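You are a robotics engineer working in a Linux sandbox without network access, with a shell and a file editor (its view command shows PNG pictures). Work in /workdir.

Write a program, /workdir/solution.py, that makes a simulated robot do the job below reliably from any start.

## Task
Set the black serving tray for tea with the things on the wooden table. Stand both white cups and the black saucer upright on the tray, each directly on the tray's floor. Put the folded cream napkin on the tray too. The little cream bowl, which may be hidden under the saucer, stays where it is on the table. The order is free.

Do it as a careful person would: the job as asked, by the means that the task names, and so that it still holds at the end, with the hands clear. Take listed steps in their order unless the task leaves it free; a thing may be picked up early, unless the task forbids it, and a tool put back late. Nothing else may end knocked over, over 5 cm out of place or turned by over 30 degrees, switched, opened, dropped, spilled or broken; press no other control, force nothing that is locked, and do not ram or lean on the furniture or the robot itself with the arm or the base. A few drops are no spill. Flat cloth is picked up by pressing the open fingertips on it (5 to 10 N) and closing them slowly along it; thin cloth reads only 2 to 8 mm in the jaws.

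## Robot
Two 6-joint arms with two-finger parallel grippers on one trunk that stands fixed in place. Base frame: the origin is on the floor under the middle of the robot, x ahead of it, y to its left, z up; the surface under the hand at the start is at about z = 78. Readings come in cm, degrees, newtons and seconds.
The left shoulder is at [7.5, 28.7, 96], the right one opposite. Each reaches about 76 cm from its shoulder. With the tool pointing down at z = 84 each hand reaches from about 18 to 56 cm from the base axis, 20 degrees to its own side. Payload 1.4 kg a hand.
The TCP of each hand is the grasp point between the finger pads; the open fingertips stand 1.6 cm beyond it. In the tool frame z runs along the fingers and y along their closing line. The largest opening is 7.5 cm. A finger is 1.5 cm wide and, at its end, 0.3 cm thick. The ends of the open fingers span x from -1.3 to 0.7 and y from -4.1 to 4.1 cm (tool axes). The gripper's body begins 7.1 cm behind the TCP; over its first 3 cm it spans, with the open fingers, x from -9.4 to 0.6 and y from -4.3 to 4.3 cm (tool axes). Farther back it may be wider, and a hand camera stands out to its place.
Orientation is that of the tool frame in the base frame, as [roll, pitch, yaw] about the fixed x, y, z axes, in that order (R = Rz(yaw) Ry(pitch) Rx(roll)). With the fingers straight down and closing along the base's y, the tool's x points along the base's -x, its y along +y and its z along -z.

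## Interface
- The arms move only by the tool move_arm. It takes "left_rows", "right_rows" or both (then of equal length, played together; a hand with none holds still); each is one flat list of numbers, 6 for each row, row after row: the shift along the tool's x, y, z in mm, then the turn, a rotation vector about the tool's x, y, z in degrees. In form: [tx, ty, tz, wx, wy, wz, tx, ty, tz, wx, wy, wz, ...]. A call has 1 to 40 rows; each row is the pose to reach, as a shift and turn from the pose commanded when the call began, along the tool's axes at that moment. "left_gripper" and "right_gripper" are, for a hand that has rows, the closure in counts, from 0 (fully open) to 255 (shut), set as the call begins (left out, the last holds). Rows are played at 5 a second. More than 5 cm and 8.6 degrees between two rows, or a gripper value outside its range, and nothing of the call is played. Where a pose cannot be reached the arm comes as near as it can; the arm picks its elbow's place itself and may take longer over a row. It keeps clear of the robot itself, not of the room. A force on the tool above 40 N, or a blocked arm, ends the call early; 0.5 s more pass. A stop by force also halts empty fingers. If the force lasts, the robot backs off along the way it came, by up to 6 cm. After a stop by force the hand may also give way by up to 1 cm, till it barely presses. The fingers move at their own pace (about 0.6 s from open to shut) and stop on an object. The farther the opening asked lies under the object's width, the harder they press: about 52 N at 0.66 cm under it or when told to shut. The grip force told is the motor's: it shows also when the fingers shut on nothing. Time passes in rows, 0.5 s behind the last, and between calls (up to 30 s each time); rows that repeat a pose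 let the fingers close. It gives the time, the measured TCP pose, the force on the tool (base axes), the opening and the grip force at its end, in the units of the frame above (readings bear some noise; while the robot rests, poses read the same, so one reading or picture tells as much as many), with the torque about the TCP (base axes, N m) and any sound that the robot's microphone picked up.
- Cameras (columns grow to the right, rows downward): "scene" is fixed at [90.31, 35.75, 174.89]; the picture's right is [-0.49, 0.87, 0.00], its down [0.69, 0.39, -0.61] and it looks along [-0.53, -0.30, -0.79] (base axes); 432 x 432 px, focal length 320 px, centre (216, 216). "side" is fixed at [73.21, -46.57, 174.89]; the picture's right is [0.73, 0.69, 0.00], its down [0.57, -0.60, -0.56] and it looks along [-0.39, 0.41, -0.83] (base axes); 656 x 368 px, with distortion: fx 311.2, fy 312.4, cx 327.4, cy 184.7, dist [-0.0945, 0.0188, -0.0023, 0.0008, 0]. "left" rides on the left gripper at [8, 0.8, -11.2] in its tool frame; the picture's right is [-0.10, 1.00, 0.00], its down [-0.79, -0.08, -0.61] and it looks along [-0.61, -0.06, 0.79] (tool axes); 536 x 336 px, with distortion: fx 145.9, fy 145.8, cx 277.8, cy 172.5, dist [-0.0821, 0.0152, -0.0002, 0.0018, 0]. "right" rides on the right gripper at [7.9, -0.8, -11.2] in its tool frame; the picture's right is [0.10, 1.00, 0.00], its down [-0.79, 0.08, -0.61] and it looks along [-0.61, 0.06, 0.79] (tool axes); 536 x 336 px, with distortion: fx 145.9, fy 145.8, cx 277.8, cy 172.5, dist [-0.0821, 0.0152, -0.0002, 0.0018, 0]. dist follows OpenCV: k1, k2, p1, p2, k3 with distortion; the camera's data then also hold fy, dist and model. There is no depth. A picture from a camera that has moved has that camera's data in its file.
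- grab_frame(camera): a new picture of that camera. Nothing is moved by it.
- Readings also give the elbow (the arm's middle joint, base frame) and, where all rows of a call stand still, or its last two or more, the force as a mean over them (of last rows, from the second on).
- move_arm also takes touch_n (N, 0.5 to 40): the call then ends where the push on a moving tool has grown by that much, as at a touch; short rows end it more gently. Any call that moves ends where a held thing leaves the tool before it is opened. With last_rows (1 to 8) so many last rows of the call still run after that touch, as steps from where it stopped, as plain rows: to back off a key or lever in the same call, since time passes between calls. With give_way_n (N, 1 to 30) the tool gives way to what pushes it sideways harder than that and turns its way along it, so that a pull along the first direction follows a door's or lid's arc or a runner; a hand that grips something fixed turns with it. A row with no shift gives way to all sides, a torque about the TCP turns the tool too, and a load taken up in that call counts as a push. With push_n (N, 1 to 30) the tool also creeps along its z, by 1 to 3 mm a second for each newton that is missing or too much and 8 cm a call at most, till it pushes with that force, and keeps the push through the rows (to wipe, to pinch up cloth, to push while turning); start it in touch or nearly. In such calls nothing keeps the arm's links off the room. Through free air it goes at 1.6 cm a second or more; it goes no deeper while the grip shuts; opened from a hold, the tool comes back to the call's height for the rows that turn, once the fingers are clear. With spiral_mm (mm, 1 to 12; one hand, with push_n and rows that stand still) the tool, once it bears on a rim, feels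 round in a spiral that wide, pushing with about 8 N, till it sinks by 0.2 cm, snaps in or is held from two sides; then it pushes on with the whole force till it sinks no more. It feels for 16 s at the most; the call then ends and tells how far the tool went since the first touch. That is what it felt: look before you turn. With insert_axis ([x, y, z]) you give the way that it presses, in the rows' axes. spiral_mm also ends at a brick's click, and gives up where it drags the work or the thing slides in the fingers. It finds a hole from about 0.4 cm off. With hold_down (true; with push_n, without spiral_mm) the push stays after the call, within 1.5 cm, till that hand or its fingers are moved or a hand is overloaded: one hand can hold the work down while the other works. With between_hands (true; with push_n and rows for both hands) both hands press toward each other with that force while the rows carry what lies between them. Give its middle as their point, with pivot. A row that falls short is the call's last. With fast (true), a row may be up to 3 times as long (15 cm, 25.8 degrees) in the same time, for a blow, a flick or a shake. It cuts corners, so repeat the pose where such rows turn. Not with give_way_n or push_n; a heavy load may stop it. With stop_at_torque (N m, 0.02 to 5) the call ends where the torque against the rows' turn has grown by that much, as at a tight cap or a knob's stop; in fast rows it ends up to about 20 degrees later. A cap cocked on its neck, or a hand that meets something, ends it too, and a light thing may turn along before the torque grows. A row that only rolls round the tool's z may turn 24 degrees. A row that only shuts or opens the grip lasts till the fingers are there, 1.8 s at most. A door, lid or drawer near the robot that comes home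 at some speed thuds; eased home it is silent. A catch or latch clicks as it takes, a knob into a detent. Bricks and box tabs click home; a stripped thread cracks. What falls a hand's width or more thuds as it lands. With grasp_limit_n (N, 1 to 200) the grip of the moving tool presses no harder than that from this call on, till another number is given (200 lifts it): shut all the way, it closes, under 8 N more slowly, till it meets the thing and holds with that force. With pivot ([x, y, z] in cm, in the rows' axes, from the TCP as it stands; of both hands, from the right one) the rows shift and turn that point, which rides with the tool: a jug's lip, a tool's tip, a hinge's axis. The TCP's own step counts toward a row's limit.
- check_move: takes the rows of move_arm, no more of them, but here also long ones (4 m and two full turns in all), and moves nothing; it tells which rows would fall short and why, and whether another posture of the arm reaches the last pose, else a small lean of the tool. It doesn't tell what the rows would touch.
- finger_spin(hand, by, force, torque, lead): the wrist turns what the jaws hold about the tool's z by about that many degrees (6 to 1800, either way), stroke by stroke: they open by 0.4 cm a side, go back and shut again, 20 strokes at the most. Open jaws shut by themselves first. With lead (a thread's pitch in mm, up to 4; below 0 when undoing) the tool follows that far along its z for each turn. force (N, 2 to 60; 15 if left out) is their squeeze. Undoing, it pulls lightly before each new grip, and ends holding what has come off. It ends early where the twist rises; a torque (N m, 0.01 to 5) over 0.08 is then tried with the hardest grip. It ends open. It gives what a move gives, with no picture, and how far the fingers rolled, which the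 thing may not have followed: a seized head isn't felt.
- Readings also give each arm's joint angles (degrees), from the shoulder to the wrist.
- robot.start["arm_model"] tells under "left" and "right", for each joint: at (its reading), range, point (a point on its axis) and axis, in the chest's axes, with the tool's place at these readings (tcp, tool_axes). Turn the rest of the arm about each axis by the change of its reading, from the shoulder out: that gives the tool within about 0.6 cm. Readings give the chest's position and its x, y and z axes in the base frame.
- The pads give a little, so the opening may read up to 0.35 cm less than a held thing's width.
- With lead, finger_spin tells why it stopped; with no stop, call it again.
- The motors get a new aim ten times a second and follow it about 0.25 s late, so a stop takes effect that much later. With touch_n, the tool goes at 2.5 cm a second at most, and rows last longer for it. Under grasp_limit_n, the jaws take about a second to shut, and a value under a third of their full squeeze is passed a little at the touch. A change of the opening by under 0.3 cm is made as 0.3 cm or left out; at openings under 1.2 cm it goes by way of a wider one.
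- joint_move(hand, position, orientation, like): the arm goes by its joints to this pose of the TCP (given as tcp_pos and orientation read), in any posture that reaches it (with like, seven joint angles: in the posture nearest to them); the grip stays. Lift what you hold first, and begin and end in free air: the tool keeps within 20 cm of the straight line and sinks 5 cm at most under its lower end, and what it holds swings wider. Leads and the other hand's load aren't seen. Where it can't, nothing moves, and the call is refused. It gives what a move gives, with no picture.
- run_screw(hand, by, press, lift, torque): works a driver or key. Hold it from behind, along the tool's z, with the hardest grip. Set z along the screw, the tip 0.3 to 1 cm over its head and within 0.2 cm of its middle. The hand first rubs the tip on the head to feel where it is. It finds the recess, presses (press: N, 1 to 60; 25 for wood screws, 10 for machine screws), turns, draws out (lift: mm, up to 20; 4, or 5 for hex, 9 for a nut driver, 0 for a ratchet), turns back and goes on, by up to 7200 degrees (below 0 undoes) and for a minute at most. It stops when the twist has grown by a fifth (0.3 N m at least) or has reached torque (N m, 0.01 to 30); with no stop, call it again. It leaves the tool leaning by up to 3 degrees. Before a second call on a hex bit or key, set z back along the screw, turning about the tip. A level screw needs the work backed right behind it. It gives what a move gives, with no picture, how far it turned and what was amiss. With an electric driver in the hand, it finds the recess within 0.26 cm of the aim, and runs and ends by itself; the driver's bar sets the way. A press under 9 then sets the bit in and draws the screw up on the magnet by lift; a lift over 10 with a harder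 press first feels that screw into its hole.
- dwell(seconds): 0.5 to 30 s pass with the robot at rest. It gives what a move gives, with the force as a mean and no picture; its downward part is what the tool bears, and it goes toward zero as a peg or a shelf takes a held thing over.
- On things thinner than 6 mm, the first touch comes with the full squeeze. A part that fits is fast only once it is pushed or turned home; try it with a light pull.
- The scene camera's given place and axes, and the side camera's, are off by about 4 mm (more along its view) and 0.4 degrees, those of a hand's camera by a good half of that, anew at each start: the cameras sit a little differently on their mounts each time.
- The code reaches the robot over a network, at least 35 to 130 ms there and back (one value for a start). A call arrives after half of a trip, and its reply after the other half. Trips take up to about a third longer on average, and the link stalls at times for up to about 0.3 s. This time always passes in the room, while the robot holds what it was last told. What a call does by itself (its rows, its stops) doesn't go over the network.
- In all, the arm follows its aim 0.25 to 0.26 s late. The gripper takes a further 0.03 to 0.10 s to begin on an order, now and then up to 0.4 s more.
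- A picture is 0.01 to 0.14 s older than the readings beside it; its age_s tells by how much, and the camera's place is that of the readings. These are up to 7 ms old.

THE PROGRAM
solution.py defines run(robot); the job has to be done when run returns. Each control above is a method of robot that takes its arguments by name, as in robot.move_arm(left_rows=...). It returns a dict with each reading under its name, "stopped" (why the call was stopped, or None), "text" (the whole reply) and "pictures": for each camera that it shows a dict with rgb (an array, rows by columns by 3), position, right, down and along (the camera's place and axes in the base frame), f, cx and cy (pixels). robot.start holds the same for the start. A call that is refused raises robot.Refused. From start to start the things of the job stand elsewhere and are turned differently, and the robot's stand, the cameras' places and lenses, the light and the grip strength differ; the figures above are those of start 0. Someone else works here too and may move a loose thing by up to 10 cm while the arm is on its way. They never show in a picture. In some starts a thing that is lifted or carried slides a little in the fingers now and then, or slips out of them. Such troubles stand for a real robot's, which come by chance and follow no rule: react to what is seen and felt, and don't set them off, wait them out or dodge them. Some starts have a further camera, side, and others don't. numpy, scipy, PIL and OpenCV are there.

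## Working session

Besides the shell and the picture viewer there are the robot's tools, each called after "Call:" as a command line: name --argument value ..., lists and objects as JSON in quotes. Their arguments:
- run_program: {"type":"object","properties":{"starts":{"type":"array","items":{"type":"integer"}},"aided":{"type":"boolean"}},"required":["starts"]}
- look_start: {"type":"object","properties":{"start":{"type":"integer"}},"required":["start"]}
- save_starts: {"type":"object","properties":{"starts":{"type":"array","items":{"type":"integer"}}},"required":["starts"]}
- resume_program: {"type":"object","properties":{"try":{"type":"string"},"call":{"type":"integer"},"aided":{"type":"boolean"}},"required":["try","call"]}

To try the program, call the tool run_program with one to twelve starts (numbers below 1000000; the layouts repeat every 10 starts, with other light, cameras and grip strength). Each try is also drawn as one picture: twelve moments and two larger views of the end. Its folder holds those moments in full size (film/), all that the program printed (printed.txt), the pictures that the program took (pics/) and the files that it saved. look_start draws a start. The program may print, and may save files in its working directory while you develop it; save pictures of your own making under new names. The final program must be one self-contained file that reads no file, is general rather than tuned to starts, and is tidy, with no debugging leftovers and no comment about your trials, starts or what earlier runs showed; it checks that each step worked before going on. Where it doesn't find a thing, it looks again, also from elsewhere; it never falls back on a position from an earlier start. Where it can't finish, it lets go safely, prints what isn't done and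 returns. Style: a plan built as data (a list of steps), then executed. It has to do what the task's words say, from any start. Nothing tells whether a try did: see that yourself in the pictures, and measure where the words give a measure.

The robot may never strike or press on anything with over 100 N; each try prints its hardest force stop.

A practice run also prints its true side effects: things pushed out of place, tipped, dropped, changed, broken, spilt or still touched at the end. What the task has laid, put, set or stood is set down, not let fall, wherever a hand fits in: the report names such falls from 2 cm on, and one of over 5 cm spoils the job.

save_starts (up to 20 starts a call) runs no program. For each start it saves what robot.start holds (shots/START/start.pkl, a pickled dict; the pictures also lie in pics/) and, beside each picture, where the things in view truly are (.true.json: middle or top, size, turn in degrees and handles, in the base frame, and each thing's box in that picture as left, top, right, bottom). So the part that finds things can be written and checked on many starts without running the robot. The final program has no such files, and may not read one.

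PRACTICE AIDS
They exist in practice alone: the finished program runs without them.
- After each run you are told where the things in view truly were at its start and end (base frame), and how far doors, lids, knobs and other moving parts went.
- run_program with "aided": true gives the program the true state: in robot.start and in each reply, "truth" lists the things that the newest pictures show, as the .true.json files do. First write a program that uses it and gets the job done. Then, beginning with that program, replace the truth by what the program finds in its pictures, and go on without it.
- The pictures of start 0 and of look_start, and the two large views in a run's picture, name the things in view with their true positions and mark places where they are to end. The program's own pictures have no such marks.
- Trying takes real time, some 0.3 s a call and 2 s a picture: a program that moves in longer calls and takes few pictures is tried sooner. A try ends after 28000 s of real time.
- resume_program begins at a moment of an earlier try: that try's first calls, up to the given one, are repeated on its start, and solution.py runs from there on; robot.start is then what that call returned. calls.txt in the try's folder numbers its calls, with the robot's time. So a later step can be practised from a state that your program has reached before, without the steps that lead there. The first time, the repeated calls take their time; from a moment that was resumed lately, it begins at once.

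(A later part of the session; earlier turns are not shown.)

```bash
cd /workdir; cat src/c_see.py
```

```text
# ---------------------------------------------------------------- seeing

SEARCH_CELL = 0.5
SEARCH_X = np.arange(8.0, 100.0, SEARCH_CELL)
SEARCH_Y = np.arange(-72.0, 72.0, SEARCH_CELL)
TABLE_X, TABLE_Y = (18.0, 92.0), (-62.0, 60.0)       # where things are looked for
PALE = ("cup", "napkin", "bowl")
LEANS = {"cup": (20, 68, 15), "saucer": (5, 28, 8)}  # least and most that a fallen dish leans, and the search's step


def level_off(step):
    return step / (np.abs(step) + 0.6)


class View:
    """A picture with its camera, and maps of how pale and how wooden each pixel looks."""

    def __init__(self, picture, in_the_way=(), trust=1.0):
        self.trust = trust
        self.place = np.array(picture["position"], float)
        axes = np.array([picture["right"], picture["down"], picture["along"]], float).T
        self.axes = Rotation.from_matrix(axes).as_matrix()
        self.focal = np.array([picture["f"], picture.get("fy", picture["f"])], float)
        self.centre = np.array([picture["cx"], picture["cy"]], float) - 0.5
        self.lens = np.array(picture.get("dist", np.zeros(5)), float)
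        self.rgb = np.asarray(picture["rgb"])[..., :3]
        soft = cv2.GaussianBlur(self.rgb.astype(np.float32), (0, 0), 0.7)
        self.wood = (soft[..., 0] - soft[..., 1]) / (soft.sum(2) + 20) / 0.1
        self.pale = np.log(soft[..., 2] + 15) / 0.5
        self.light = np.log(soft.mean(2) + 10) / 0.3
        self.red = np.log(soft[..., 0] + 10) / 0.15
        self.blue = (soft @ (1, -3, 2)) / (soft.sum(2) + 20) / 0.06
        self.open = np.ones(self.wood.shape, np.float32)     # 0 where the robot is in the way
        for cloud in in_the_way:
            self.cover(cloud)

    def cover(self, cloud):
        """Marks what lies behind a convex cloud as out of sight."""
        cloud = cloud[(cloud - self.place) @ self.axes[:, 2] > 1]
        if len(cloud) > 2:
            hull = cv2.convexHull(np.round(self.project(cloud)).astype(np.int32))
            cv2.fillConvexPoly(self.open, hull, 0)
            cv2.polylines(self.open, [hull], True, 0, 3)

    def without(self, cloud):
        view = copy(self)
        view.open = self.open.copy()
        view.cover(cloud)
        return view

    def project(self, points):
        q = (points - self.place) @ self.axes
        depth = np.maximum(q[..., 2], 1e-3)
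        x, y = q[..., 0] / depth, q[..., 1] / depth
        r2 = np.minimum(x * x + y * y, 9.0)
        k1, k2, p1, p2, k3 = self.lens
        gain = 1 + r2 * (k1 + r2 * (k2 + r2 * k3))
        bent = np.stack([x * gain + 2 * p1 * x * y + p2 * (r2 + 2 * x * x),
                         y * gain + 2 * p2 * x * y + p1 * (r2 + 2 * y * y)], -1)
        return np.clip(bent * self.focal + self.centre, -3000, 3000)

    def rays(self, pixels):
        matrix = np.array([[self.focal[0], 0, self.centre[0]], [0, self.focal[1], self.centre[1]], [0, 0, 1]])
        flat = cv2.undistortPointsIter(np.asarray(pixels, float).reshape(-1, 1, 2), matrix, self.lens,
                                       None, None, (3, 40, 1e-6)).reshape(-1, 2)
        rays = np.c_[flat, np.ones(len(flat))] @ self.axes.T
        return rays / length(rays)[:, None]

    @staticmethod
    def read(image, pixels):
        return map_coordinates(image, [pixels[..., 1], pixels[..., 0]], order=1, cval=0.0)

    def from_above(self, image, z):
        """The image as it would look from straight above, for things at height z."""
        x, y = np.meshgrid(SEARCH_X, SEARCH_Y, indexing="ij")
        pixels = self.project(np.stack([x, y, np.full_like(x, z)], -1)).astype(np.float32)
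        return cv2.remap(image, pixels[..., 0], pixels[..., 1], cv2.INTER_LINEAR)

    def silhouette(self, cloud, count):
        """Points along the outline of a convex cloud, and the outward normals in the picture."""
        pixels = self.project(cloud)
        hull = cv2.convexHull(pixels.astype(np.float32), returnPoints=False)[:, 0]
        hull = np.r_[hull, hull[0]]
        run = np.r_[0, np.cumsum(length(np.diff(pixels[hull], axis=0)) + 1e-6)]

        def at(share):
            return np.stack([np.interp(share * run[-1], run, cloud[hull, k], period=run[-1]) for k in range(3)], -1)

        share = (np.arange(count) + 0.5) / count
        along = self.project(at(share + 0.3 / count)) - self.project(at(share - 0.3 / count))
        normals = along[:, ::-1] * (1, -1) / (length(along)[:, None] + 1e-9)
        points = at(share)
        return points, normals * np.sign(((self.project(points) - pixels.mean(0)) * normals).sum())

    def contrast(self, kind, points, normals, reach):
        """How like an edge of that kind of thing each point looks (-1..1), and whether it is in sight."""
        pixels = self.project(points)
        inner, outer = pixels - reach * normals, pixels + reach * normals

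        def rise(image, far=1):
            return self.read(image, pixels + far * reach * normals) - self.read(image, pixels - far * reach * normals)

        def line(way):
            a, b, c = (2.5 * self.read(self.light, pixels + k * reach * way) for k in (-1, 0, 1))
            return 0.7 * level_off(np.hypot(a - c, 2 * b - a - c)) + 0.2 * level_off(2 * np.maximum(2 * b - a - c, 0))

        if kind in PALE:
            value = level_off(-rise(self.pale))
        elif kind == "glossy":       # black glaze, seen at a slant, may mirror the windows
            red = rise(self.red)
            value = 0.45 * level_off(1.5 * rise(self.wood)) + 0.7 * level_off(np.maximum(red, -0.8 * red) / 2)
        elif kind == "faint":        # black on black: a thin line, a little bluer inside, and no mere shadow
            value = (line(normals) - line(normals[:, ::-1] * (1, -1))
                     - 0.3 * level_off(rise(self.blue, 2)) - 0.15 * level_off(2.5 * rise(self.light)))
            on_wood = np.clip((self.read(self.wood, pixels + 2.5 * normals) - 0.9) / 0.6, 0, 1)
            value += on_wood * (0.8 * level_off(1.5 * rise(self.wood)) - 0.05 - value)
        else:
            value = level_off(1.5 * rise(self.wood))
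        seen = np.minimum(self.read(self.open, inner), self.read(self.open, outer)) > 0.99
        return seen * value, seen


@dataclass
class Sighting:
    thing: Thing
    quality: float                   # mean contrast along the part of the outline in sight
    seen: float                      # that part's share
    fits: list = None                # the single views' sightings behind a merged one


def fit_outline(view, guess):
    """Shifts, sizes and turns a thing on its level until its outline lies on the picture's edges."""
    kind, thing, size = guess.kind, guess, np.ones(3)
    spread = np.array([1.2, 1.2] + {"tray": [0.015, 2.0], "napkin": [0.05, 4.0, 0.05]}.get(kind, [0.025]))
    cloud = SHAPES[kind] * np.r_[guess.half / NAPKIN, 1]

    def unpack(x):
        x = np.pad(x, ((0, 0), (0, 5 - x.shape[1])))
        none = np.zeros(len(x))
        return np.c_[x[:, :2], none], np.exp(np.c_[x[:, 2] + x[:, 4], x[:, 2] - x[:, 4], none]), x[:, 3]

    for reach, share in ((2.5, 1.0), (1.4, 0.3)):
        points, normals = view.silhouette(thing.to_base(cloud * size), 96 if kind == "tray" else 56)
        own = thing.to_own(points)

        def edges(x):
            shift, stretch, yaw = unpack(x)
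            moved = (own * stretch[:, None]) @ turn("z", thing.yaw + yaw).transpose(0, 2, 1)
            return view.contrast(kind, moved + (thing.foot + shift)[:, None], normals, reach)

        best = climb(lambda x: edges(x)[0].mean(1) - 0.003 * length(x / spread) ** 2,
                     np.zeros(len(spread)), share * spread, rounds=6, batch=200)[0]
        values, seen = edges(best[None])
        shift, stretch, yaw = (part[0] for part in unpack(best[None]))
        thing, size = replace(thing, foot=thing.foot + shift, yaw=thing.yaw + yaw), size * stretch
    if kind == "napkin":
        thing.half = guess.half * size[:2]
    return Sighting(thing, values.sum() / max(seen.sum(), 1), seen.mean())


def candidates(views, kind, z, count):
    """The likeliest places of a thing with its foot at z: alike inside, unlike just outside."""
    size = {"tray": 30, "napkin": 14, "saucer": 11, "bowl": 8}[kind]
    span = np.arange(-size, size + 0.01, SEARCH_CELL)
    cells = grid(span, span, [0]).reshape(len(span), len(span), 3)
    level = z + (0.3 if kind == "napkin" else 2.1)
    looks = sight = 0
    for view in views:
        plain = np.clip((1.5 - view.wood) / 0.8, 0, 1)
        white = np.clip((view.pale - np.percentile(view.pale, 99) + 2.0) / 1.2, 0, 1)
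        image = {"tray": plain, "saucer": plain * (1 - white)}.get(kind, plain * white)
        looks = looks + view.from_above((image * view.open).astype(np.float32), level)
        sight = sight + view.from_above(view.open, level)
    looks = np.where(sight > 0.5, looks / np.maximum(sight, 0.5), 0.4).astype(np.float32)
    yaws = {"tray": np.arange(0, 180, 5), "napkin": np.arange(0, 180, 10)}.get(kind, [0])
    scores = []
    for yaw in yaws:
        own = cells @ turn("z", yaw)
        if kind == "tray":
            depth = box_depth(own, TRAY_OUTER - (0.8, 0))
        elif kind == "napkin":
            depth = box_depth(own, NAPKIN)
        else:
            depth = RADIUS[kind] - length(own)
        inside, around = (depth > 0.3) & (depth < 5), (depth < -0.5) & (depth > -2.8)
        scores.append(cv2.filter2D(looks, -1, (inside / inside.sum() - around / around.sum()).astype(np.float32)))
    best, which = np.max(scores, 0), np.argmax(scores, 0)
    x, y = np.meshgrid(SEARCH_X, SEARCH_Y, indexing="ij")
    best[(x < TABLE_X[0]) | (x > TABLE_X[1]) | (y < TABLE_Y[0]) | (y > TABLE_Y[1])] = -1
    found = []
    for _ in range(count):
        i = np.unravel_index(best.argmax(), best.shape)
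        if best[i] > 0.15:
            found.append(Thing(kind, np.array([x[i], y[i], z]), float(yaws[which[i]])))
        best[np.hypot(x - x[i], y - y[i]) < 7] = -1
    return found


def handle_direction(views, cups):
    """The direction of a cup's handle; cups holds the cup as it lies in each view."""
    angles = np.arange(0, 360, 5)
    total = np.zeros(len(angles))
    for view, cup in zip(views, cups):
        body = np.zeros(view.wood.shape, np.float32)
        outline = view.project(view.silhouette(cup.to_base(SHAPES["cup"] * (1.1, 1.1, 1.02)), 40)[0])
        cv2.fillConvexPoly(body, np.round(outline).astype(np.int32), 1)
        handles = HANDLE @ (cup.lean @ turn("z", angles)).transpose(0, 2, 1) + cup.foot
        total += np.interp(handles[..., 2].min(1) - TABLE_Z, (-1.0, -0.3, 1.0, 2.0), (-1, 0.15, 0.15, 0))   # it may rest on it
        pixels = view.project(handles)
        shown = view.read(view.open * (1 - body), pixels) > 0.5
        pale = view.read(view.pale, pixels)
        sides = [np.where(np.roll(shown, k, 0), np.roll(pale, k, 0), -np.inf) for k in (4, -4)]
        beside = np.where(np.isfinite(np.maximum(*sides)), np.maximum(*sides), pale)
        total += np.where(shown, np.clip(pale - beside, -0.5, 1.5) - 0.2, 0).mean(1)
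    return float(angles[(total + 0.5 * (np.roll(total, 1) + np.roll(total, -1))).argmax()])


def fit_dish(view, guess, span, freedom=1.0):
    """A cup's or saucer's place as a hand camera sees it; freedom is the play given to height and lean."""
    kind, rim = guess.kind, HEIGHT[guess.kind] * UP
    look = "glossy" if kind == "saucer" else kind
    ring, play = heading(np.arange(0, 360, 9)), freedom * np.array([1.0, 4.0, 4.0])
    x = np.zeros(5)

    def lean(x):
        return Rotation.from_rotvec(np.radians(np.c_[x[:, 3:], np.zeros(len(x))])).as_matrix() @ guess.lean

    def placed(points, x):
        return (points - rim) @ lean(x).transpose(0, 2, 1) + (guess.foot + guess.lean @ rim + x[:, :3])[:, None]

    def bright_rim(x):
        on, within, beyond = (view.project(placed(r * ring + rim, x)) for r in (4.42, 3.8, 5.0))
        ridge = view.read(view.light, on) - (view.read(view.light, within) + view.read(view.light, beyond)) / 2
        return (view.read(view.open, on) * ridge / (np.abs(ridge) + 1)).mean(1)

    for stage, reach in enumerate((3.5, 2.2, 1.4, 1.0)):
        cloud = placed(SHAPES[kind], x[None])[0]
        points, normals = view.silhouette(cloud, 72)
        own = (points - placed(rim[None], x[None])[0]) @ lean(x[None])[0] + rim

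        def score(tries):
            values, seen = view.contrast(look, placed(own, tries), normals, reach)
            total = values.sum(1) / np.maximum(seen.sum(1), 40)
            if kind == "cup" and stage:
                total = total + 0.4 * bright_rim(tries)
            return total - 0.006 * length(tries[:, 2:] / play) ** 2

        if stage == 0:
            steps = np.arange(-span, span + 0.01, 0.35)
            tries = grid(steps, steps, play[0] * np.linspace(-1.2, 1.2, 5), [0], [0])
            x = tries[score(tries).argmax()]
        x = climb(score, x, np.r_[0.6, 0.6, 0.6 * play] / (1 + 0.7 * stage), rounds=10)[0]
    values, seen = view.contrast(look, placed(own, x[None]), normals, 1.5)
    quality = values.sum() / max(seen.sum(), 1)
    if kind == "cup":                # its shaded wall may look like the table, its rim never does
        quality = (quality + bright_rim(x[None])[0]) / 2
    found = replace(guess, foot=placed(np.zeros((1, 3)), x[None])[0, 0], lean=lean(x[None])[0])
    return Sighting(found, quality, seen.mean())


def plumb_error(view):
    """The turn that takes a hand camera's read axes to its true ones, from the room's upright edges.

    Returns None where too few edges agree."""
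    grey = cv2.cvtColor(np.ascontiguousarray(view.rgb), cv2.COLOR_RGB2GRAY) / 255.0
    lines = cv2.createLineSegmentDetector().detect((255 * grey ** 0.6).astype(np.uint8))[0]
    if lines is None:
        return None
    ends = lines.reshape(-1, 2, 2).astype(float)
    size = length(ends[:, 0] - ends[:, 1])
    rays = view.rays(ends).reshape(-1, 2, 3)
    normals = np.cross(rays[:, 0], rays[:, 1])
    normals /= length(normals)[:, None] + 1e-12
    level = length(rays.mean(1)[:, :2])
    keep = (size > 12) & (level > 0.5) & (np.abs(normals[:, 2]) < 0.22 * level) & (view.read(view.open, ends.mean(1)) > 0.99)
    normals, size, level = normals[keep], size[keep], level[keep]
    steps = np.radians(np.arange(-8, 8.01, 0.15))
    uprights = grid(steps, steps, [1])
    misfit = np.degrees(uprights @ normals.T / level) / (0.35 + 12 / size)
    best = (np.exp(-0.5 * misfit ** 2) @ size).argmax()
    if (np.abs(misfit[best]) < 2).sum() < 5 or np.abs(uprights[best, :2]).max() >= steps[-1]:
        return None
    return Rotation.from_rotvec([uprights[best, 1], -uprights[best, 0], 0]).as_matrix()


@dataclass
class Scene:
    tray: Thing = None
    offsets: np.ndarray = None       # how far from there each camera sees the tray
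    saucer: Thing = None
    napkin: Thing = None
    bowl: Thing = None
    cups: list = field(default_factory=list)
    handled: Thing = None            # the saucer as last known, once a hand has touched it

    def to_set(self):
        return [thing for thing in (self.saucer, self.napkin, *self.cups) if thing]

    def solids(self, *but):
        things = [self.tray, self.saucer, self.bowl, *self.cups]
        return [t for t in things if t is not None and not any(t is b for b in but)]

    def depth_on_tray(self, points):
        return box_depth(self.tray.to_own(points), TRAY_FLOOR)

    def can_slide(self, thing):
        """Whether it is the napkin or the saucer, with its lowest part on the tray's floor."""
        return thing.kind != "cup" and self.depth_on_tray(thing.foot + 12 * thing.lean[:, 2]) > 0

    def resting(self, thing):
        """The thing upright, at the height of what lies under it."""
        z = FLOOR_Z if self.depth_on_tray(thing.foot) > 0 else TABLE_Z
        return replace(thing, foot=np.r_[thing.foot[:2], z], lean=UPRIGHT)

    def saucer_room(self, feet):
        """The space between a saucer on the table at each of these places and what could prop it up."""
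        room = np.maximum(-box_depth(self.tray.to_own(feet), TRAY_OUTER) - RADIUS["saucer"], self.depth_on_tray(feet) - 6.2)
        for thing in filter(None, [self.bowl, *self.cups]):
            room = np.minimum(room, length((feet - thing.foot)[..., :2]) - RADIUS["saucer"] - 4.0)
        return room

    def missing(self):
        return ([kind for kind in ("tray", "saucer", "napkin") if getattr(self, kind) is None]
                + ["cup"] * (2 - len(self.cups)))


def sight(views, guess, offsets=None):
    """One thing fitted in every view, and the merged result; offsets are the views' own errors."""
    offsets = np.zeros((len(views), 3)) if offsets is None else offsets
    fits = [fit_outline(view, replace(guess, foot=guess.foot + offset)) for view, offset in zip(views, offsets)]
    weights = np.array([view.trust * fit.seen ** 2 * max(fit.quality - 0.3, 0.01) ** 2 + 1e-9
                        for view, fit in zip(views, fits)])
    weights /= weights.sum()

    def mean(values):
        return weights @ np.array(values)

    thing = replace(guess, foot=mean([fit.thing.foot for fit in fits] - offsets),
                    yaw=mean([fit.thing.yaw for fit in fits]), half=mean([fit.thing.half for fit in fits]))
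    return Sighting(thing, mean([fit.quality for fit in fits]), mean([fit.seen for fit in fits]), fits)


def best_of(sightings, least):
    good = [s for s in sightings if s.quality >= least and s.seen > 0.4]
    return max(good, key=lambda s: s.quality * s.seen ** 0.3, default=None)


def outline_scores(view, kind, feet, reach, lean=UPRIGHT):
    """How well a dish's outline shows with its foot at each of these places, which lie close together."""
    middle = feet.mean(0)
    points, normals = view.silhouette(SHAPES[kind] @ lean.T + middle, 72)
    values, seen = view.contrast("faint" if kind == "saucer" else kind, points - middle + feet[:, None], normals, reach)
    return values.sum(1) / np.maximum(seen.sum(1), 50 if kind == "saucer" else 36)


def rim_scores(view, feet, lean):
    """The same for the bright rim of a cup."""
    middle = feet.mean(0)
    points, normals = view.silhouette(lathe([(4.42, 6.55)]) @ lean.T + middle, 40)
    pixels = view.project(points - middle + feet[:, None])
    on, within, beyond = (view.read(view.light, pixels + k * normals) for k in (0, -1.8, 1.8))
    return (view.read(view.open, pixels) * (0.6 * level_off(4 * (on - within)) + 0.4 * level_off(4 * (on - beyond)))).mean(1)


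def place_dish(views, offsets, dish, span):
    """The best place within span for a dish that keeps its lean and height: its score, and the dish there."""
    step, reach, sizes = (0.45, 1.5, [1.0]) if span > 1 else (0.2, 1.2, [0.97, 1.0, 1.03])
    steps = np.arange(-round(span / step), round(span / step) + 1) * step
    feet = dish.foot + grid(steps, steps, [0])
    found = []
    for size in sizes:
        scores = np.array([outline_scores(view, dish.kind, feet + offset, reach, size * dish.lean)
                           + (0.5 * rim_scores(view, feet + offset, size * dish.lean) if dish.kind == "cup" else 0)
                           for view, offset in zip(views, offsets)])
        trust = [view.trust for view in views]
        foot = feet[np.average(scores, axis=0, weights=trust).argmax()]
        found.append((np.average(scores[:, length(feet - foot) < 0.5].max(1), weights=trust), replace(dish, foot=foot)))
    return max(found, key=itemgetter(0))


def upright_score(views, offsets, dish):
    return place_dish(views, offsets, place_dish(views, offsets, dish, 2.0)[1], 0.6)[0]


def leaning_fit(views, offsets, dish, span):
    """The leaning dish within span of this one that fits the views best: its score, and that dish."""
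    least, most, step = LEANS[dish.kind]
    middle = 0.6 * HEIGHT[dish.kind] * UP

    def tipping(dish, angles):
        lean = tipped(angles)
        foot = dish.to_base(middle) - lean @ middle
        return replace(dish, foot=np.r_[foot[:2], TABLE_Z + 0.15 - (SHAPES[dish.kind] @ lean[2]).min()], lean=lean)

    rough = [(*place_dish(views, offsets, tipping(dish, angles), span), angles)
             for angles in step * grid(range(-4, 5), range(-4, 5)) if least < length(angles) < most]
    return max((place_dish(views, offsets, tipping(near, angles + change), 0.6)
                for _, near, angles in sorted(rough, key=itemgetter(0))[-3:]
                for change in step / 3 * grid((-1, 0, 1), (-1, 0, 1))), key=itemgetter(0))


def cup_as_it_lies(views, offsets, cup):
    """The cup that was taken to be upright, or a tipped one if that fits clearly better."""
    score, fallen = leaning_fit(views, offsets, cup, 2.0)
    if score < upright_score(views, offsets, cup) + 0.09:
        return cup
    fallen.yaw = handle_direction(views, [replace(fallen, foot=fallen.foot + offset) for offset in offsets])
    return fallen


def held_error(views, offsets, kind, foot):
    """How far from foot the fixed cameras see the dish that a hand holds over the tray."""
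    steps = np.arange(-3.9, 4.0, 0.3)
    shifts = grid(steps, steps, [0])
    total, weight = np.zeros(3), 0.03
    for view, offset in zip(views, offsets):
        scores = outline_scores(view, kind, foot + offset + shifts, 1.3) / (0.5 if kind == "saucer" else 1)
        trust = max(scores.max() - 0.42, 0)
        total, weight = total + trust * shifts[scores.argmax()], weight + trust
    return total / weight


def saucer_on_tray(views, scene, former):
    """The saucer if it stands on the tray, where its outline hardly shows; most likely at its former place."""
    feet = scene.tray.to_base(grid(np.arange(-12, 12.1, 0.4), np.arange(-8.4, 8.5, 0.4), [FLOOR_Z - TABLE_Z]))
    scores = [outline_scores(view, "saucer", feet + offset, 1.2) for view, offset in zip(views, scene.offsets)]
    score = np.average(scores, axis=0, weights=[view.trust for view in views])
    if former:
        score += 0.08 * np.exp(-length(feet - former.foot) ** 2 / 6)
    return Thing("saucer", feet[score.argmax()]) if score.max() > 0.27 else None


def level_saucer(views, scene, before):
    """The saucer if it lies level: on the bowl, on the table or on the tray."""
    def best_at(z):
        found = [sight(views, guess, scene.offsets) for guess in candidates(views, "saucer", z, 4)]
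        found = best_of([s for s in found if box_depth(scene.tray.to_own(s.thing.foot), TRAY_OUTER) < 1], 0.58)
        return found and found.thing

    raised = None if scene.bowl else best_at(TABLE_Z + HEIGHT["bowl"])
    if raised and (not before.handled or not before.bowl or length((raised.foot - before.bowl.foot)[:2]) < 4):
        return raised
    return best_at(TABLE_Z) or saucer_on_tray(views, scene, before.handled)


def propped_saucer(views, scene, former):
    """The saucer if it leans on something near its former place, and that fits better than a level one."""
    score, saucer = leaning_fit(views, scene.offsets, former, 7.0)
    on_bowl = scene.bowl is not None and length((saucer.foot - scene.bowl.foot)[:2]) < 4.5
    if score < 0.3 or on_bowl or scene.saucer_room(saucer.foot) > -0.5:
        return None
    return None if scene.saucer and score < upright_score(views, scene.offsets, scene.saucer) + 0.02 else saucer


def cup_candidates(view, count):
    """The places on the table where a cup's outline shows best."""
    feet = grid(np.arange(*TABLE_X), np.arange(*TABLE_Y), [TABLE_Z])
    blocks = (feet[:, :2] // 20) @ (1, 100)
    scores = np.zeros(len(feet))
    for block in np.unique(blocks):
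        scores[blocks == block] = outline_scores(view, "cup", feet[blocks == block], 2.5)
    found = []
    while len(found) < count and scores.max() > 0.3:
        found.append(Thing("cup", feet[scores.argmax()]))
        scores[length(feet - found[-1].foot) < 5] = 0
    return found


def round_things(views, scene, before):
    """The sightings of cups and of the bowl, best first."""
    guesses = []
    for guess in (before.cups + [cup for view in views for cup in cup_candidates(view, 4)]
                  + candidates(views, "bowl", TABLE_Z, 4)):
        if all(length(guess.foot - other.foot) > 2.5 for other in guesses):
            guesses.append(scene.resting(replace(guess, kind="cup")))
    found = []
    for guess in guesses:
        cup = best_of([sight(views, guess, scene.offsets)], 0.4)
        found.append(cup and best_of([sight(views, scene.resting(cup.thing), scene.offsets)], 0.48))
        if scene.depth_on_tray(guess.foot) < 0:
            found.append(best_of([sight(views, replace(guess, kind="bowl"), scene.offsets)], 0.68))

    def rank(sighting):              # bowl and cup look alike, but the bowl stays where it is
        thing = sighting.thing
        former = before.bowl is not None and length(thing.foot - before.bowl.foot) < 4
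        quality = np.average([fit.quality for fit in sighting.fits],
                             weights=[view.trust * fit.seen ** 2 + 1e-9 for view, fit in zip(views, sighting.fits)])
        return quality * sighting.seen ** 0.3 + (thing.kind == "bowl") * (0.3 if former else -0.03)

    kept = []
    for sighting in sorted(filter(None, found), key=rank, reverse=True):
        if all(length(sighting.thing.foot - other.thing.foot) > 6.5 for other in kept):
            sighting.thing.yaw = handle_direction(views, [fit.thing for fit in sighting.fits])
            kept.append(sighting)
    return kept


def read_scene(views, before):
    """Finds all things in the views, masking each once it is sure; before is the scene as last known."""
    tray = best_of([sight(views, guess) for guess in candidates(views, "tray", TABLE_Z, 2)], 0.42)
    if tray is None:
        return Scene(bowl=before.bowl, handled=before.handled)
    scene = Scene(tray.thing, np.array([(fit.thing.foot - tray.thing.foot) * (fit.quality > 0.42 and fit.seen > 0.5)
                                        for fit in tray.fits]))

    def masked(cloud):
        return [view.without(cloud + offset) for view, offset in zip(views, scene.offsets)]

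    bare, rounds = views, round_things(views, scene, before)
    scene.bowl = next((s.thing for s in rounds if s.thing.kind == "bowl"), None)
    cups = [s for s in rounds if s.thing.kind == "cup"]
    scene.cups = [s.thing for s in cups if s.quality > 0.62][:2]
    for thing in scene.solids(scene.tray):
        views = masked(1.1 * SHAPES[thing.kind] + thing.foot)

    guesses = candidates(views, "napkin", TABLE_Z, 2) + ([before.napkin] if before.napkin else [])
    napkin = best_of([sight(views, scene.resting(guess), scene.offsets) for guess in guesses], 0.5)
    if napkin:
        scene.napkin = napkin.thing
        views = masked(scene.napkin.to_base(mirrored([(*scene.napkin.half + 0.3, 0.5)])))
        cups = [s for s in cups if box_depth(scene.napkin.to_own(s.thing.foot), scene.napkin.half) < 1.0]
    scene.cups = (scene.cups + [s.thing for s in cups if s.quality <= 0.62])[:2]
    scene.cups = [cup_as_it_lies(bare, scene.offsets, cup) for cup in scene.cups]

    scene.saucer = level_saucer(views, scene, before)
    if before.handled:
        scene.bowl = scene.bowl or before.bowl
        scene.saucer = propped_saucer(views, scene, before.handled) or scene.saucer
        scene.handled = scene.saucer or before.handled
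    if scene.saucer and not lies_low(scene.saucer):
        scene.bowl = Thing("bowl", np.r_[scene.saucer.foot[:2], TABLE_Z])
    return scene
```

```bash
cd /workdir; cat src/d_plan.py
```

```text
# ---------------------------------------------------------------- planning

HANDS = ("right", "left")
HEADS = np.arange(0.0, 360.0, 12.0)
FINGERTIPS = np.array([-0.3, 0.0, 1.6])              # between the tips, in the tool's frame
PINCHED = np.array([0.2, 0.0, 1.0])                  # the middle of a pinched fold
PICK_OPENING = {"cup": 4.4, "saucer": 3.5}
RELEASE_OPENING = {"cup": 2.4, "saucer": 1.6}
PINCH_FROM_END = 4.8                 # the napkin is pinched this far from its end
NAPKIN_HANG = 15.0
NO_WAY = -99.0                       # the merit of what can't be done


def clearance(points, things):
    """The least distance from each set of points (..., n, 3) to these things."""
    least = np.full(points.shape[:-2], 9.0)
    for thing in things:
        own = thing.to_own(points)
        if thing.kind == "tray":
            aside = np.maximum(box_depth(own, TRAY_FLOOR + 0.3), -box_depth(own, TRAY_OUTER))
            above = own[..., 2] - TRAY_HEIGHT
        else:
            aside = length(own[..., :2]) - RADIUS[thing.kind]
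            above = own[..., 2] - HEIGHT[thing.kind]
            if thing.kind == "cup":
                aside = np.minimum(aside, length(own[..., :2] - (6.0, 0)) - 1.4)
        gap = np.where((aside > 0) & (above > 0), np.hypot(aside, above), np.maximum(aside, above))
        least = np.minimum(least, gap.min(-1))
    return least


def merit(hand, tcp, frame, opening, things, shifts=(), enough=15.0):
    """How good poses are: room around the gripper plus slack in the joints, also after the shifts."""
    tcp, frame = np.broadcast_arrays(tcp[..., None], frame)
    tcp = tcp[..., 0]
    ease = np.min([slack(hand, tcp + shift, frame) for shift in (0, *shifts)], axis=0)
    result = np.full(ease.shape, NO_WAY)
    can = ease >= 0
    if can.any():
        points = np.concatenate(gripper_parts(opening))
        points = points[(points @ frame[can][:, 2].T + tcp[can][:, 2]).min(1) < TABLE_Z + 10]
        room = clearance(tcp[can][:, None] + points @ frame[can].transpose(0, 2, 1), things) if len(points) else 9
        result[can] = np.where(room > 0.2, np.minimum(room, 2.5) + 1.5 * np.minimum(ease[can] / enough, 1), NO_WAY)
    return result


@dataclass
class Grasp:
    """A way to hold a dish by its wall, given for head 0; other heads turn it about the dish's axis."""
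    kind: str
    frame: np.ndarray
    offset: np.ndarray               # from the dish's foot to the TCP
    back: np.ndarray                 # from there to where the fingers are clear of it
    cost: float = 0.0

    def pose(self, foot, head, lean=UPRIGHT):
        spin = lean @ turn("z", head)
        return foot + spin @ self.offset, spin @ self.frame

    def way_out(self, head, lean=UPRIGHT):
        return lean @ turn("z", head) @ self.back

    def merit(self, hand, feet, things, opening, lean=UPRIGHT):
        """For each foot (first axis) and each of HEADS."""
        tcp, frame = self.pose(feet[:, None], HEADS, lean)
        return merit(hand, tcp, frame, opening, things, [4.5 * UP, self.way_out(HEADS, lean)])

    def righting_cost(self, hand, cup):
        """For each of HEADS: how close to the table the hand comes on a tipped cup, and whether it can right it."""
        tcp, frame = self.pose(cup.foot, HEADS, cup.lean)
        low = (frame[:, 2] @ np.concatenate(gripper_parts(PICK_OPENING["cup"])).T).min(1) + tcp[:, 2] - TABLE_Z
        can = (low > 1.5) & (slack(hand, tcp + 4 * UP, self.pose(cup.foot, HEADS)[1]) >= 0)
        return np.where(can, np.maximum(4.5 - low, 0) / 2, -NO_WAY)


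def cup_grasp(side, tilt):
    frame = turn("x", -5.0 * side) @ tool_frame(0, tilt)         # the wall flares by about 5 degrees
    offset = np.array([0, side * (RADIUS["cup"] - 0.35), HEIGHT["cup"] - 1.5]) + 0.3 * frame[:, 0]
    return Grasp("cup", frame, offset, 5.0 * UP, (max(tilt - 20, 0) / 25) ** 2)


def saucer_grasp(roll):
    frame = tool_frame(0, 57, roll)
    return Grasp("saucer", frame, np.array([-6.8, 0, 1.75]), -4.5 * frame[:, 2])


GRASPS = {"cup": [cup_grasp(side, tilt) for side in (1, -1) for tilt in (8, 20, 30, 40, 48)],
          "saucer": [saucer_grasp(roll) for roll in (90, -90)]}


def pick_opening(dish):
    return 2.2 if lies_low(dish) else PICK_OPENING[dish.kind]


def picks(scene, dish):
    """Each (hand, grasp, merit for each of HEADS) with which a dish can be picked up."""
    under = [scene.bowl] if dish.kind == "saucer" and not lies_low(dish) else []
    found = []
    for hand in HANDS:
        for grasp in GRASPS[dish.kind]:
            value = grasp.merit(hand, dish.foot[None], scene.solids(dish, *under), pick_opening(dish), dish.lean)[0]
            if dish.leans:
                value -= grasp.righting_cost(hand, dish)
            if dish.kind == "cup":
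                from_handle = np.abs(wrap(HEADS + 90 * np.sign(grasp.offset[1]) - dish.yaw))
                value = np.where(from_handle >= 60, value - np.maximum(100 - from_handle, 0) / 50, NO_WAY)
            if value.max() > NO_WAY / 2:
                found.append((hand, grasp, value - grasp.cost))
    return found


def pinching(point, frames):
    """The TCP whose fingertips are as low as this point of the cloth, with the pinch right over it."""
    return point - frames @ PINCHED * (1, 1, 0) - frames @ FINGERTIPS * UP


def lay_merit(scene, hand, middles, way):
    """For laying the napkin about these middles, pinched end leading along way: the merits and tilts."""
    tilts = np.array([15.0, 25.0, 35.0])
    frames = tool_frame(np.full(3, way + 90), tilts)
    tcp = pinching(middles[:, None] + (NAPKIN[0] - PINCH_FROM_END) * heading(way), frames)
    value = merit(hand, tcp, frames, 7.5, scene.solids(), [NAPKIN_HANG * (UP - heading(way))]) - np.abs(tilts - 30) / 40
    return value.max(1), tilts[value.argmax(1)]


def napkin_hand(scene):
    return "right" if scene.napkin.foot[1] < 10 or scene.depth_on_tray(scene.napkin.foot) > 0 else "left"


def gaps(spots, fixed):
    """The free space between things on the tray, and to its walls, for a batch of layouts.

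    A spot is (kind, places, half sizes along the tray's axes); gaps among the first so many are left out."""
    to_wall = {"saucer": 6.6, "cup": 3.4, "napkin": -0.6}
    between = {("cup", "cup"): 9.6, ("cup", "saucer"): 11.7, ("cup", "napkin"): 3.1, ("napkin", "saucer"): 7.2}
    found = []
    for i, (kind, places, half) in enumerate(spots):
        if i >= fixed:
            found += list((TRAY_FLOOR - half - np.abs(places) - to_wall[kind]).T)
            for other, there, other_half in spots[:i]:
                found.append(-box_depth(places - there, half + other_half) - between[tuple(sorted((kind, other)))])
    return np.array(found)


def spot_of(scene, thing):
    half = np.zeros(2)
    if thing.kind == "napkin":
        half = np.abs(turn("z", thing.yaw - scene.tray.yaw)[:2, :2]) @ thing.half
        half = np.maximum(half - 0.3 * (half - np.sort(thing.half)[::1 if half[0] < half[1] else -1]), 0)
    return thing.kind, scene.tray.to_own(thing.foot)[None, :2], half


def arrange(scene, staying, moving):
    """Places on the tray for the moving things that leave most room and that the arms can serve.

    Returns them as things, in the same order, and the least gap."""
    cell = 1.6
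    axes = [np.arange(-n, n + 1) * cell for n in (9, 7)]
    feet = scene.tray.to_base(grid(*axes, [FLOOR_Z - TABLE_Z]))
    choices = []                     # for each moving thing: its possible (yaw, half sizes, map of merits)
    for thing in moving:
        if scene.can_slide(thing):
            reach = np.min([length((feet - axis)[:, :2]) for axis in YAW_AXIS.values()], axis=0)
            effort = 0.004 * length(feet - thing.foot) ** 2 + np.maximum(reach - 61, 0)
            choices.append([(thing.yaw, spot_of(scene, thing)[2], -effort)])
        elif thing.kind != "napkin":
            maps = [value.max() + grasp.merit(hand, feet, scene.solids(*moving), RELEASE_OPENING[thing.kind]).max(1)
                    for hand, grasp, value in picks(scene, thing)]
            way = 0.003 * length(feet - thing.foot) ** 2 * (thing.kind == "cup")
            choices.append([(0.0, np.zeros(2), np.max(maps or [np.zeros(len(feet))], 0) - way + np.min(way))])
        else:
            ways = scene.tray.yaw + np.arange(4) * 90
            choices.append([(way, NAPKIN[::(-1) ** k], lay_merit(scene, napkin_hand(scene), feet, way)[0])
                            for k, way in enumerate(ways)])
    fixed = [spot_of(scene, thing) for thing in staying]
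    rng = np.random.default_rng(0)
    results = []
    for choice in product(*choices):
        maps = [np.maximum(value, -8).reshape(len(axes[0]), -1) for _, _, value in choice]

        def spots(x):
            return fixed + [(thing.kind, x[:, 2 * i:2 * i + 2], choice[i][1]) for i, thing in enumerate(moving)]

        def score(x):
            ease = sum(map_coordinates(value, (x[:, 2 * i:2 * i + 2] / cell + (9, 7)).T, order=1, mode="nearest")
                       for i, value in enumerate(maps))
            return 0.2 * ease - 0.6 * logsumexp(-gaps(spots(x), len(fixed)) / 0.6, axis=0)

        room = np.concatenate([TRAY_FLOOR - np.maximum(half, RADIUS.get(thing.kind, 0))
                               for thing, (_, half, _) in zip(moving, choice)])
        seeds = rng.uniform(-room, room, (12000, len(room)))
        for seed in seeds[np.argsort(-score(seeds))[:6]]:
            x, value = climb(score, seed, np.full(len(seed), 1.2), rounds=14)
            results.append((value, x, choice, gaps(spots(x[None]), len(fixed)).min()))
    _, x, choice, least = max(results, key=lambda result: result[0])
    feet = scene.tray.to_base(np.c_[x.reshape(-1, 2), np.full(len(moving), FLOOR_Z - TABLE_Z)])
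    return [replace(thing, foot=foot, yaw=yaw, lean=UPRIGHT) for thing, foot, (yaw, _, _) in zip(moving, feet, choice)], least


@dataclass
class Transfer:
    hand: str
    grasp: Grasp
    pick_head: float
    place_head: float


def plan_transfer(scene, dish, foot, to_come, options):
    """The best of the pick options for standing a dish on foot; to_come are things yet to be set."""
    best, best_value = None, NO_WAY / 2
    for hand, grasp, pick in options:
        place = grasp.merit(hand, foot[None], scene.solids(dish), RELEASE_OPENING[dish.kind])[0]
        spin = HEADS[None] - HEADS[:, None]
        value = pick[:, None] + place[None] - np.abs(wrap(spin)) / 200
        if dish.kind == "cup":
            handle = foot + 6.2 * heading(dish.yaw + spin) + 3.4 * UP
            room = clearance(handle[..., None, :], [t for t in scene.solids(dish) + to_come if t.kind == "cup"]) - 1.3
            value = np.where(room > 0.3, value + np.minimum(room, 3) / 2, NO_WAY)
            value += 0.4 * np.minimum(scene.depth_on_tray(handle), 1.5)
        if value.max() > best_value:
            i, j = np.unravel_index(value.argmax(), value.shape)
            best, best_value = Transfer(hand, grasp, HEADS[i], HEADS[j]), value.max()
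    if best is None:
        raise NoWay(f"no way to bring the {dish.kind} to its place")
    return best


def bearing(hand, point):
    out = point - YAW_AXIS[hand]
    return np.degrees(np.arctan2(out[1], out[0]))


def carry_path(hand, start, goal, load, things):
    """Level poses that swing a load (points in the tool's frame) about the shoulder, as low as is safe."""
    (tcp0, frame0), (tcp1, frame1) = start, goal
    joints0, joints1 = joints_for(hand, tcp0, frame0), joints_for(hand, tcp1, frame1)
    change = frame1 @ frame0.T
    likely = (joints1 - joints0) @ (1, 0, 0, 0, 0, -1)
    spin = likely + wrap(np.degrees(np.arctan2(change[1, 0], change[0, 0])) - likely)
    count = int(max(length(tcp1 - tcp0) / 1.8, abs(spin) / 4.5)) + 2
    axis = YAW_AXIS[hand] * (1, 1, 0)
    radii = np.linspace(length((tcp0 - axis)[:2]), length((tcp1 - axis)[:2]), count)
    path = axis + radii[:, None] * heading(np.linspace(bearing(hand, tcp0), bearing(hand, tcp1), count))
    frames = turn("z", np.linspace(0, spin, count)) @ frame0
    heights = tcp1[2] + np.arange(3.5, 14, 0.5)
    points = np.concatenate(gripper_parts(1.0) + [load]) @ frames.transpose(0, 2, 1) + path[:, None]
    free = np.array([clearance(points + z * UP, things) >= 2.0 for z in heights])
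    free[-1] = True
    needed = heights[free.argmax(0)]
    apart = np.abs(np.arange(count)[:, None] - np.arange(count))
    path[:, 2] = (needed - 0.6 * np.maximum(apart - 1, 0)).max(1)
    return [(overhead(hand, p, frame, p[2], 0), frame) for p, frame in zip(path, frames)]


def pinch_merit(scene, hand, napkin, shifts):
    """For pinching the napkin near its right end after these shifts: merits, tips and frames."""
    head = bearing(hand, napkin.foot) + wrap(napkin.yaw + 90 - bearing(hand, napkin.foot), 180)
    frames = tool_frame(np.full(3, head), np.array([24.0, 30.0, 35.0]))
    tips = napkin.foot + shifts + max(napkin.half[0] - PINCH_FROM_END, 0) * heading(head - 90) + 0.4 * UP
    value = merit(hand, pinching(tips[:, None], frames), frames, 7.5, scene.solids(), enough=22) + (0, 0.2, 0.3)
    return value.max(1), tips, frames[value.argmax(1)]


def plan_drag(scene, hand):
    """The shift of the napkin over the table that makes it easiest to pinch; often none is needed."""
    napkin = scene.napkin
    shifts = grid(np.arange(-20, 21, 2), np.arange(-20, 21, 2), [0])
    edge = napkin.to_base(grid(np.linspace(-1, 1, 9), np.linspace(-1, 1, 5), [0]) * np.r_[napkin.half, 0])
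    room = np.array([clearance(edge + share * shifts[:, None], scene.solids()) for share in (0, 0.25, 0.5, 0.75, 1)])
    value = pinch_merit(scene, hand, napkin, shifts)[0]
    value = np.where(shifts.any(1), value - 0.05 * np.maximum(length(shifts), 6), value + 9 * (value > 3.1))
    value[room.min(0) < min(1.5, room[0, 0])] = NO_WAY
    if value.max() < NO_WAY / 2:
        raise NoWay("the napkin can't be brought within reach")
    return shifts[value.argmax()]


def plan_freeing(scene):
    """The shift that takes the saucer clear of other things, to a place on the table where it can be picked up."""
    saucer, napkin = scene.saucer, scene.napkin
    shifts = grid(np.arange(-16, 17), np.arange(-16, 17), [TABLE_Z - saucer.foot[2]])
    room = np.array([scene.saucer_room(saucer.foot + share * shifts) for share in np.linspace(0, 1, 6)])
    shifts = shifts[(room[-1] > 1.5) & (room.min(0) > min(room[0, 0], 0) - 0.5) & (length(shifts) > 2)]
    cost = length(shifts) - 12 * shifts[:, :2] @ saucer.lean[:2, 2] / length(shifts)     # downhill is easier
    if napkin:
        cost += 2 * np.maximum(box_depth(napkin.to_own(saucer.foot + shifts), napkin.half) + 5, 0)
    for shift in shifts[np.argsort(cost)][:300:2]:
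        if picks(scene, Thing("saucer", saucer.foot + shift)):
            return shift
    raise NoWay("there is no room to slide the saucer to")


def plan_slide(scene, thing, shift):
    """Hand, tip and frame for sliding the napkin or the saucer by shift under the shut fingertips."""
    tilts = [10, 25, 40, 48, 55] if thing.kind == "napkin" else [10, 25, 40]
    best, best_value = None, NO_WAY / 2
    for hand in HANDS:
        azimuth = bearing(hand, thing.foot)
        options = grid(azimuth + np.arange(-45, 46, 15), tilts, [90, -90], [1.5, 3.5])
        frames = tool_frame(*options[:, :3].T)
        tips = thing.foot + options[:, 3:] * shift / (length(shift) + 1e-6) + 0.4 * UP
        value = np.min([merit(hand, tips + share * shift - frames @ FINGERTIPS, frames, 0, scene.solids(thing), [3 * UP])
                        for share in np.linspace(0, 1, 7)], axis=0)
        value -= options[:, 3] / 10 + np.abs(options[:, 0] - azimuth) / 100 + (options[:, 1] / 60) ** 2
        if value.max() > best_value:
            best, best_value = (hand, tips[value.argmax()], frames[value.argmax()]), value.max()
    if best is None:
        raise NoWay(f"the {thing.kind} is out of reach")
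    return best
```

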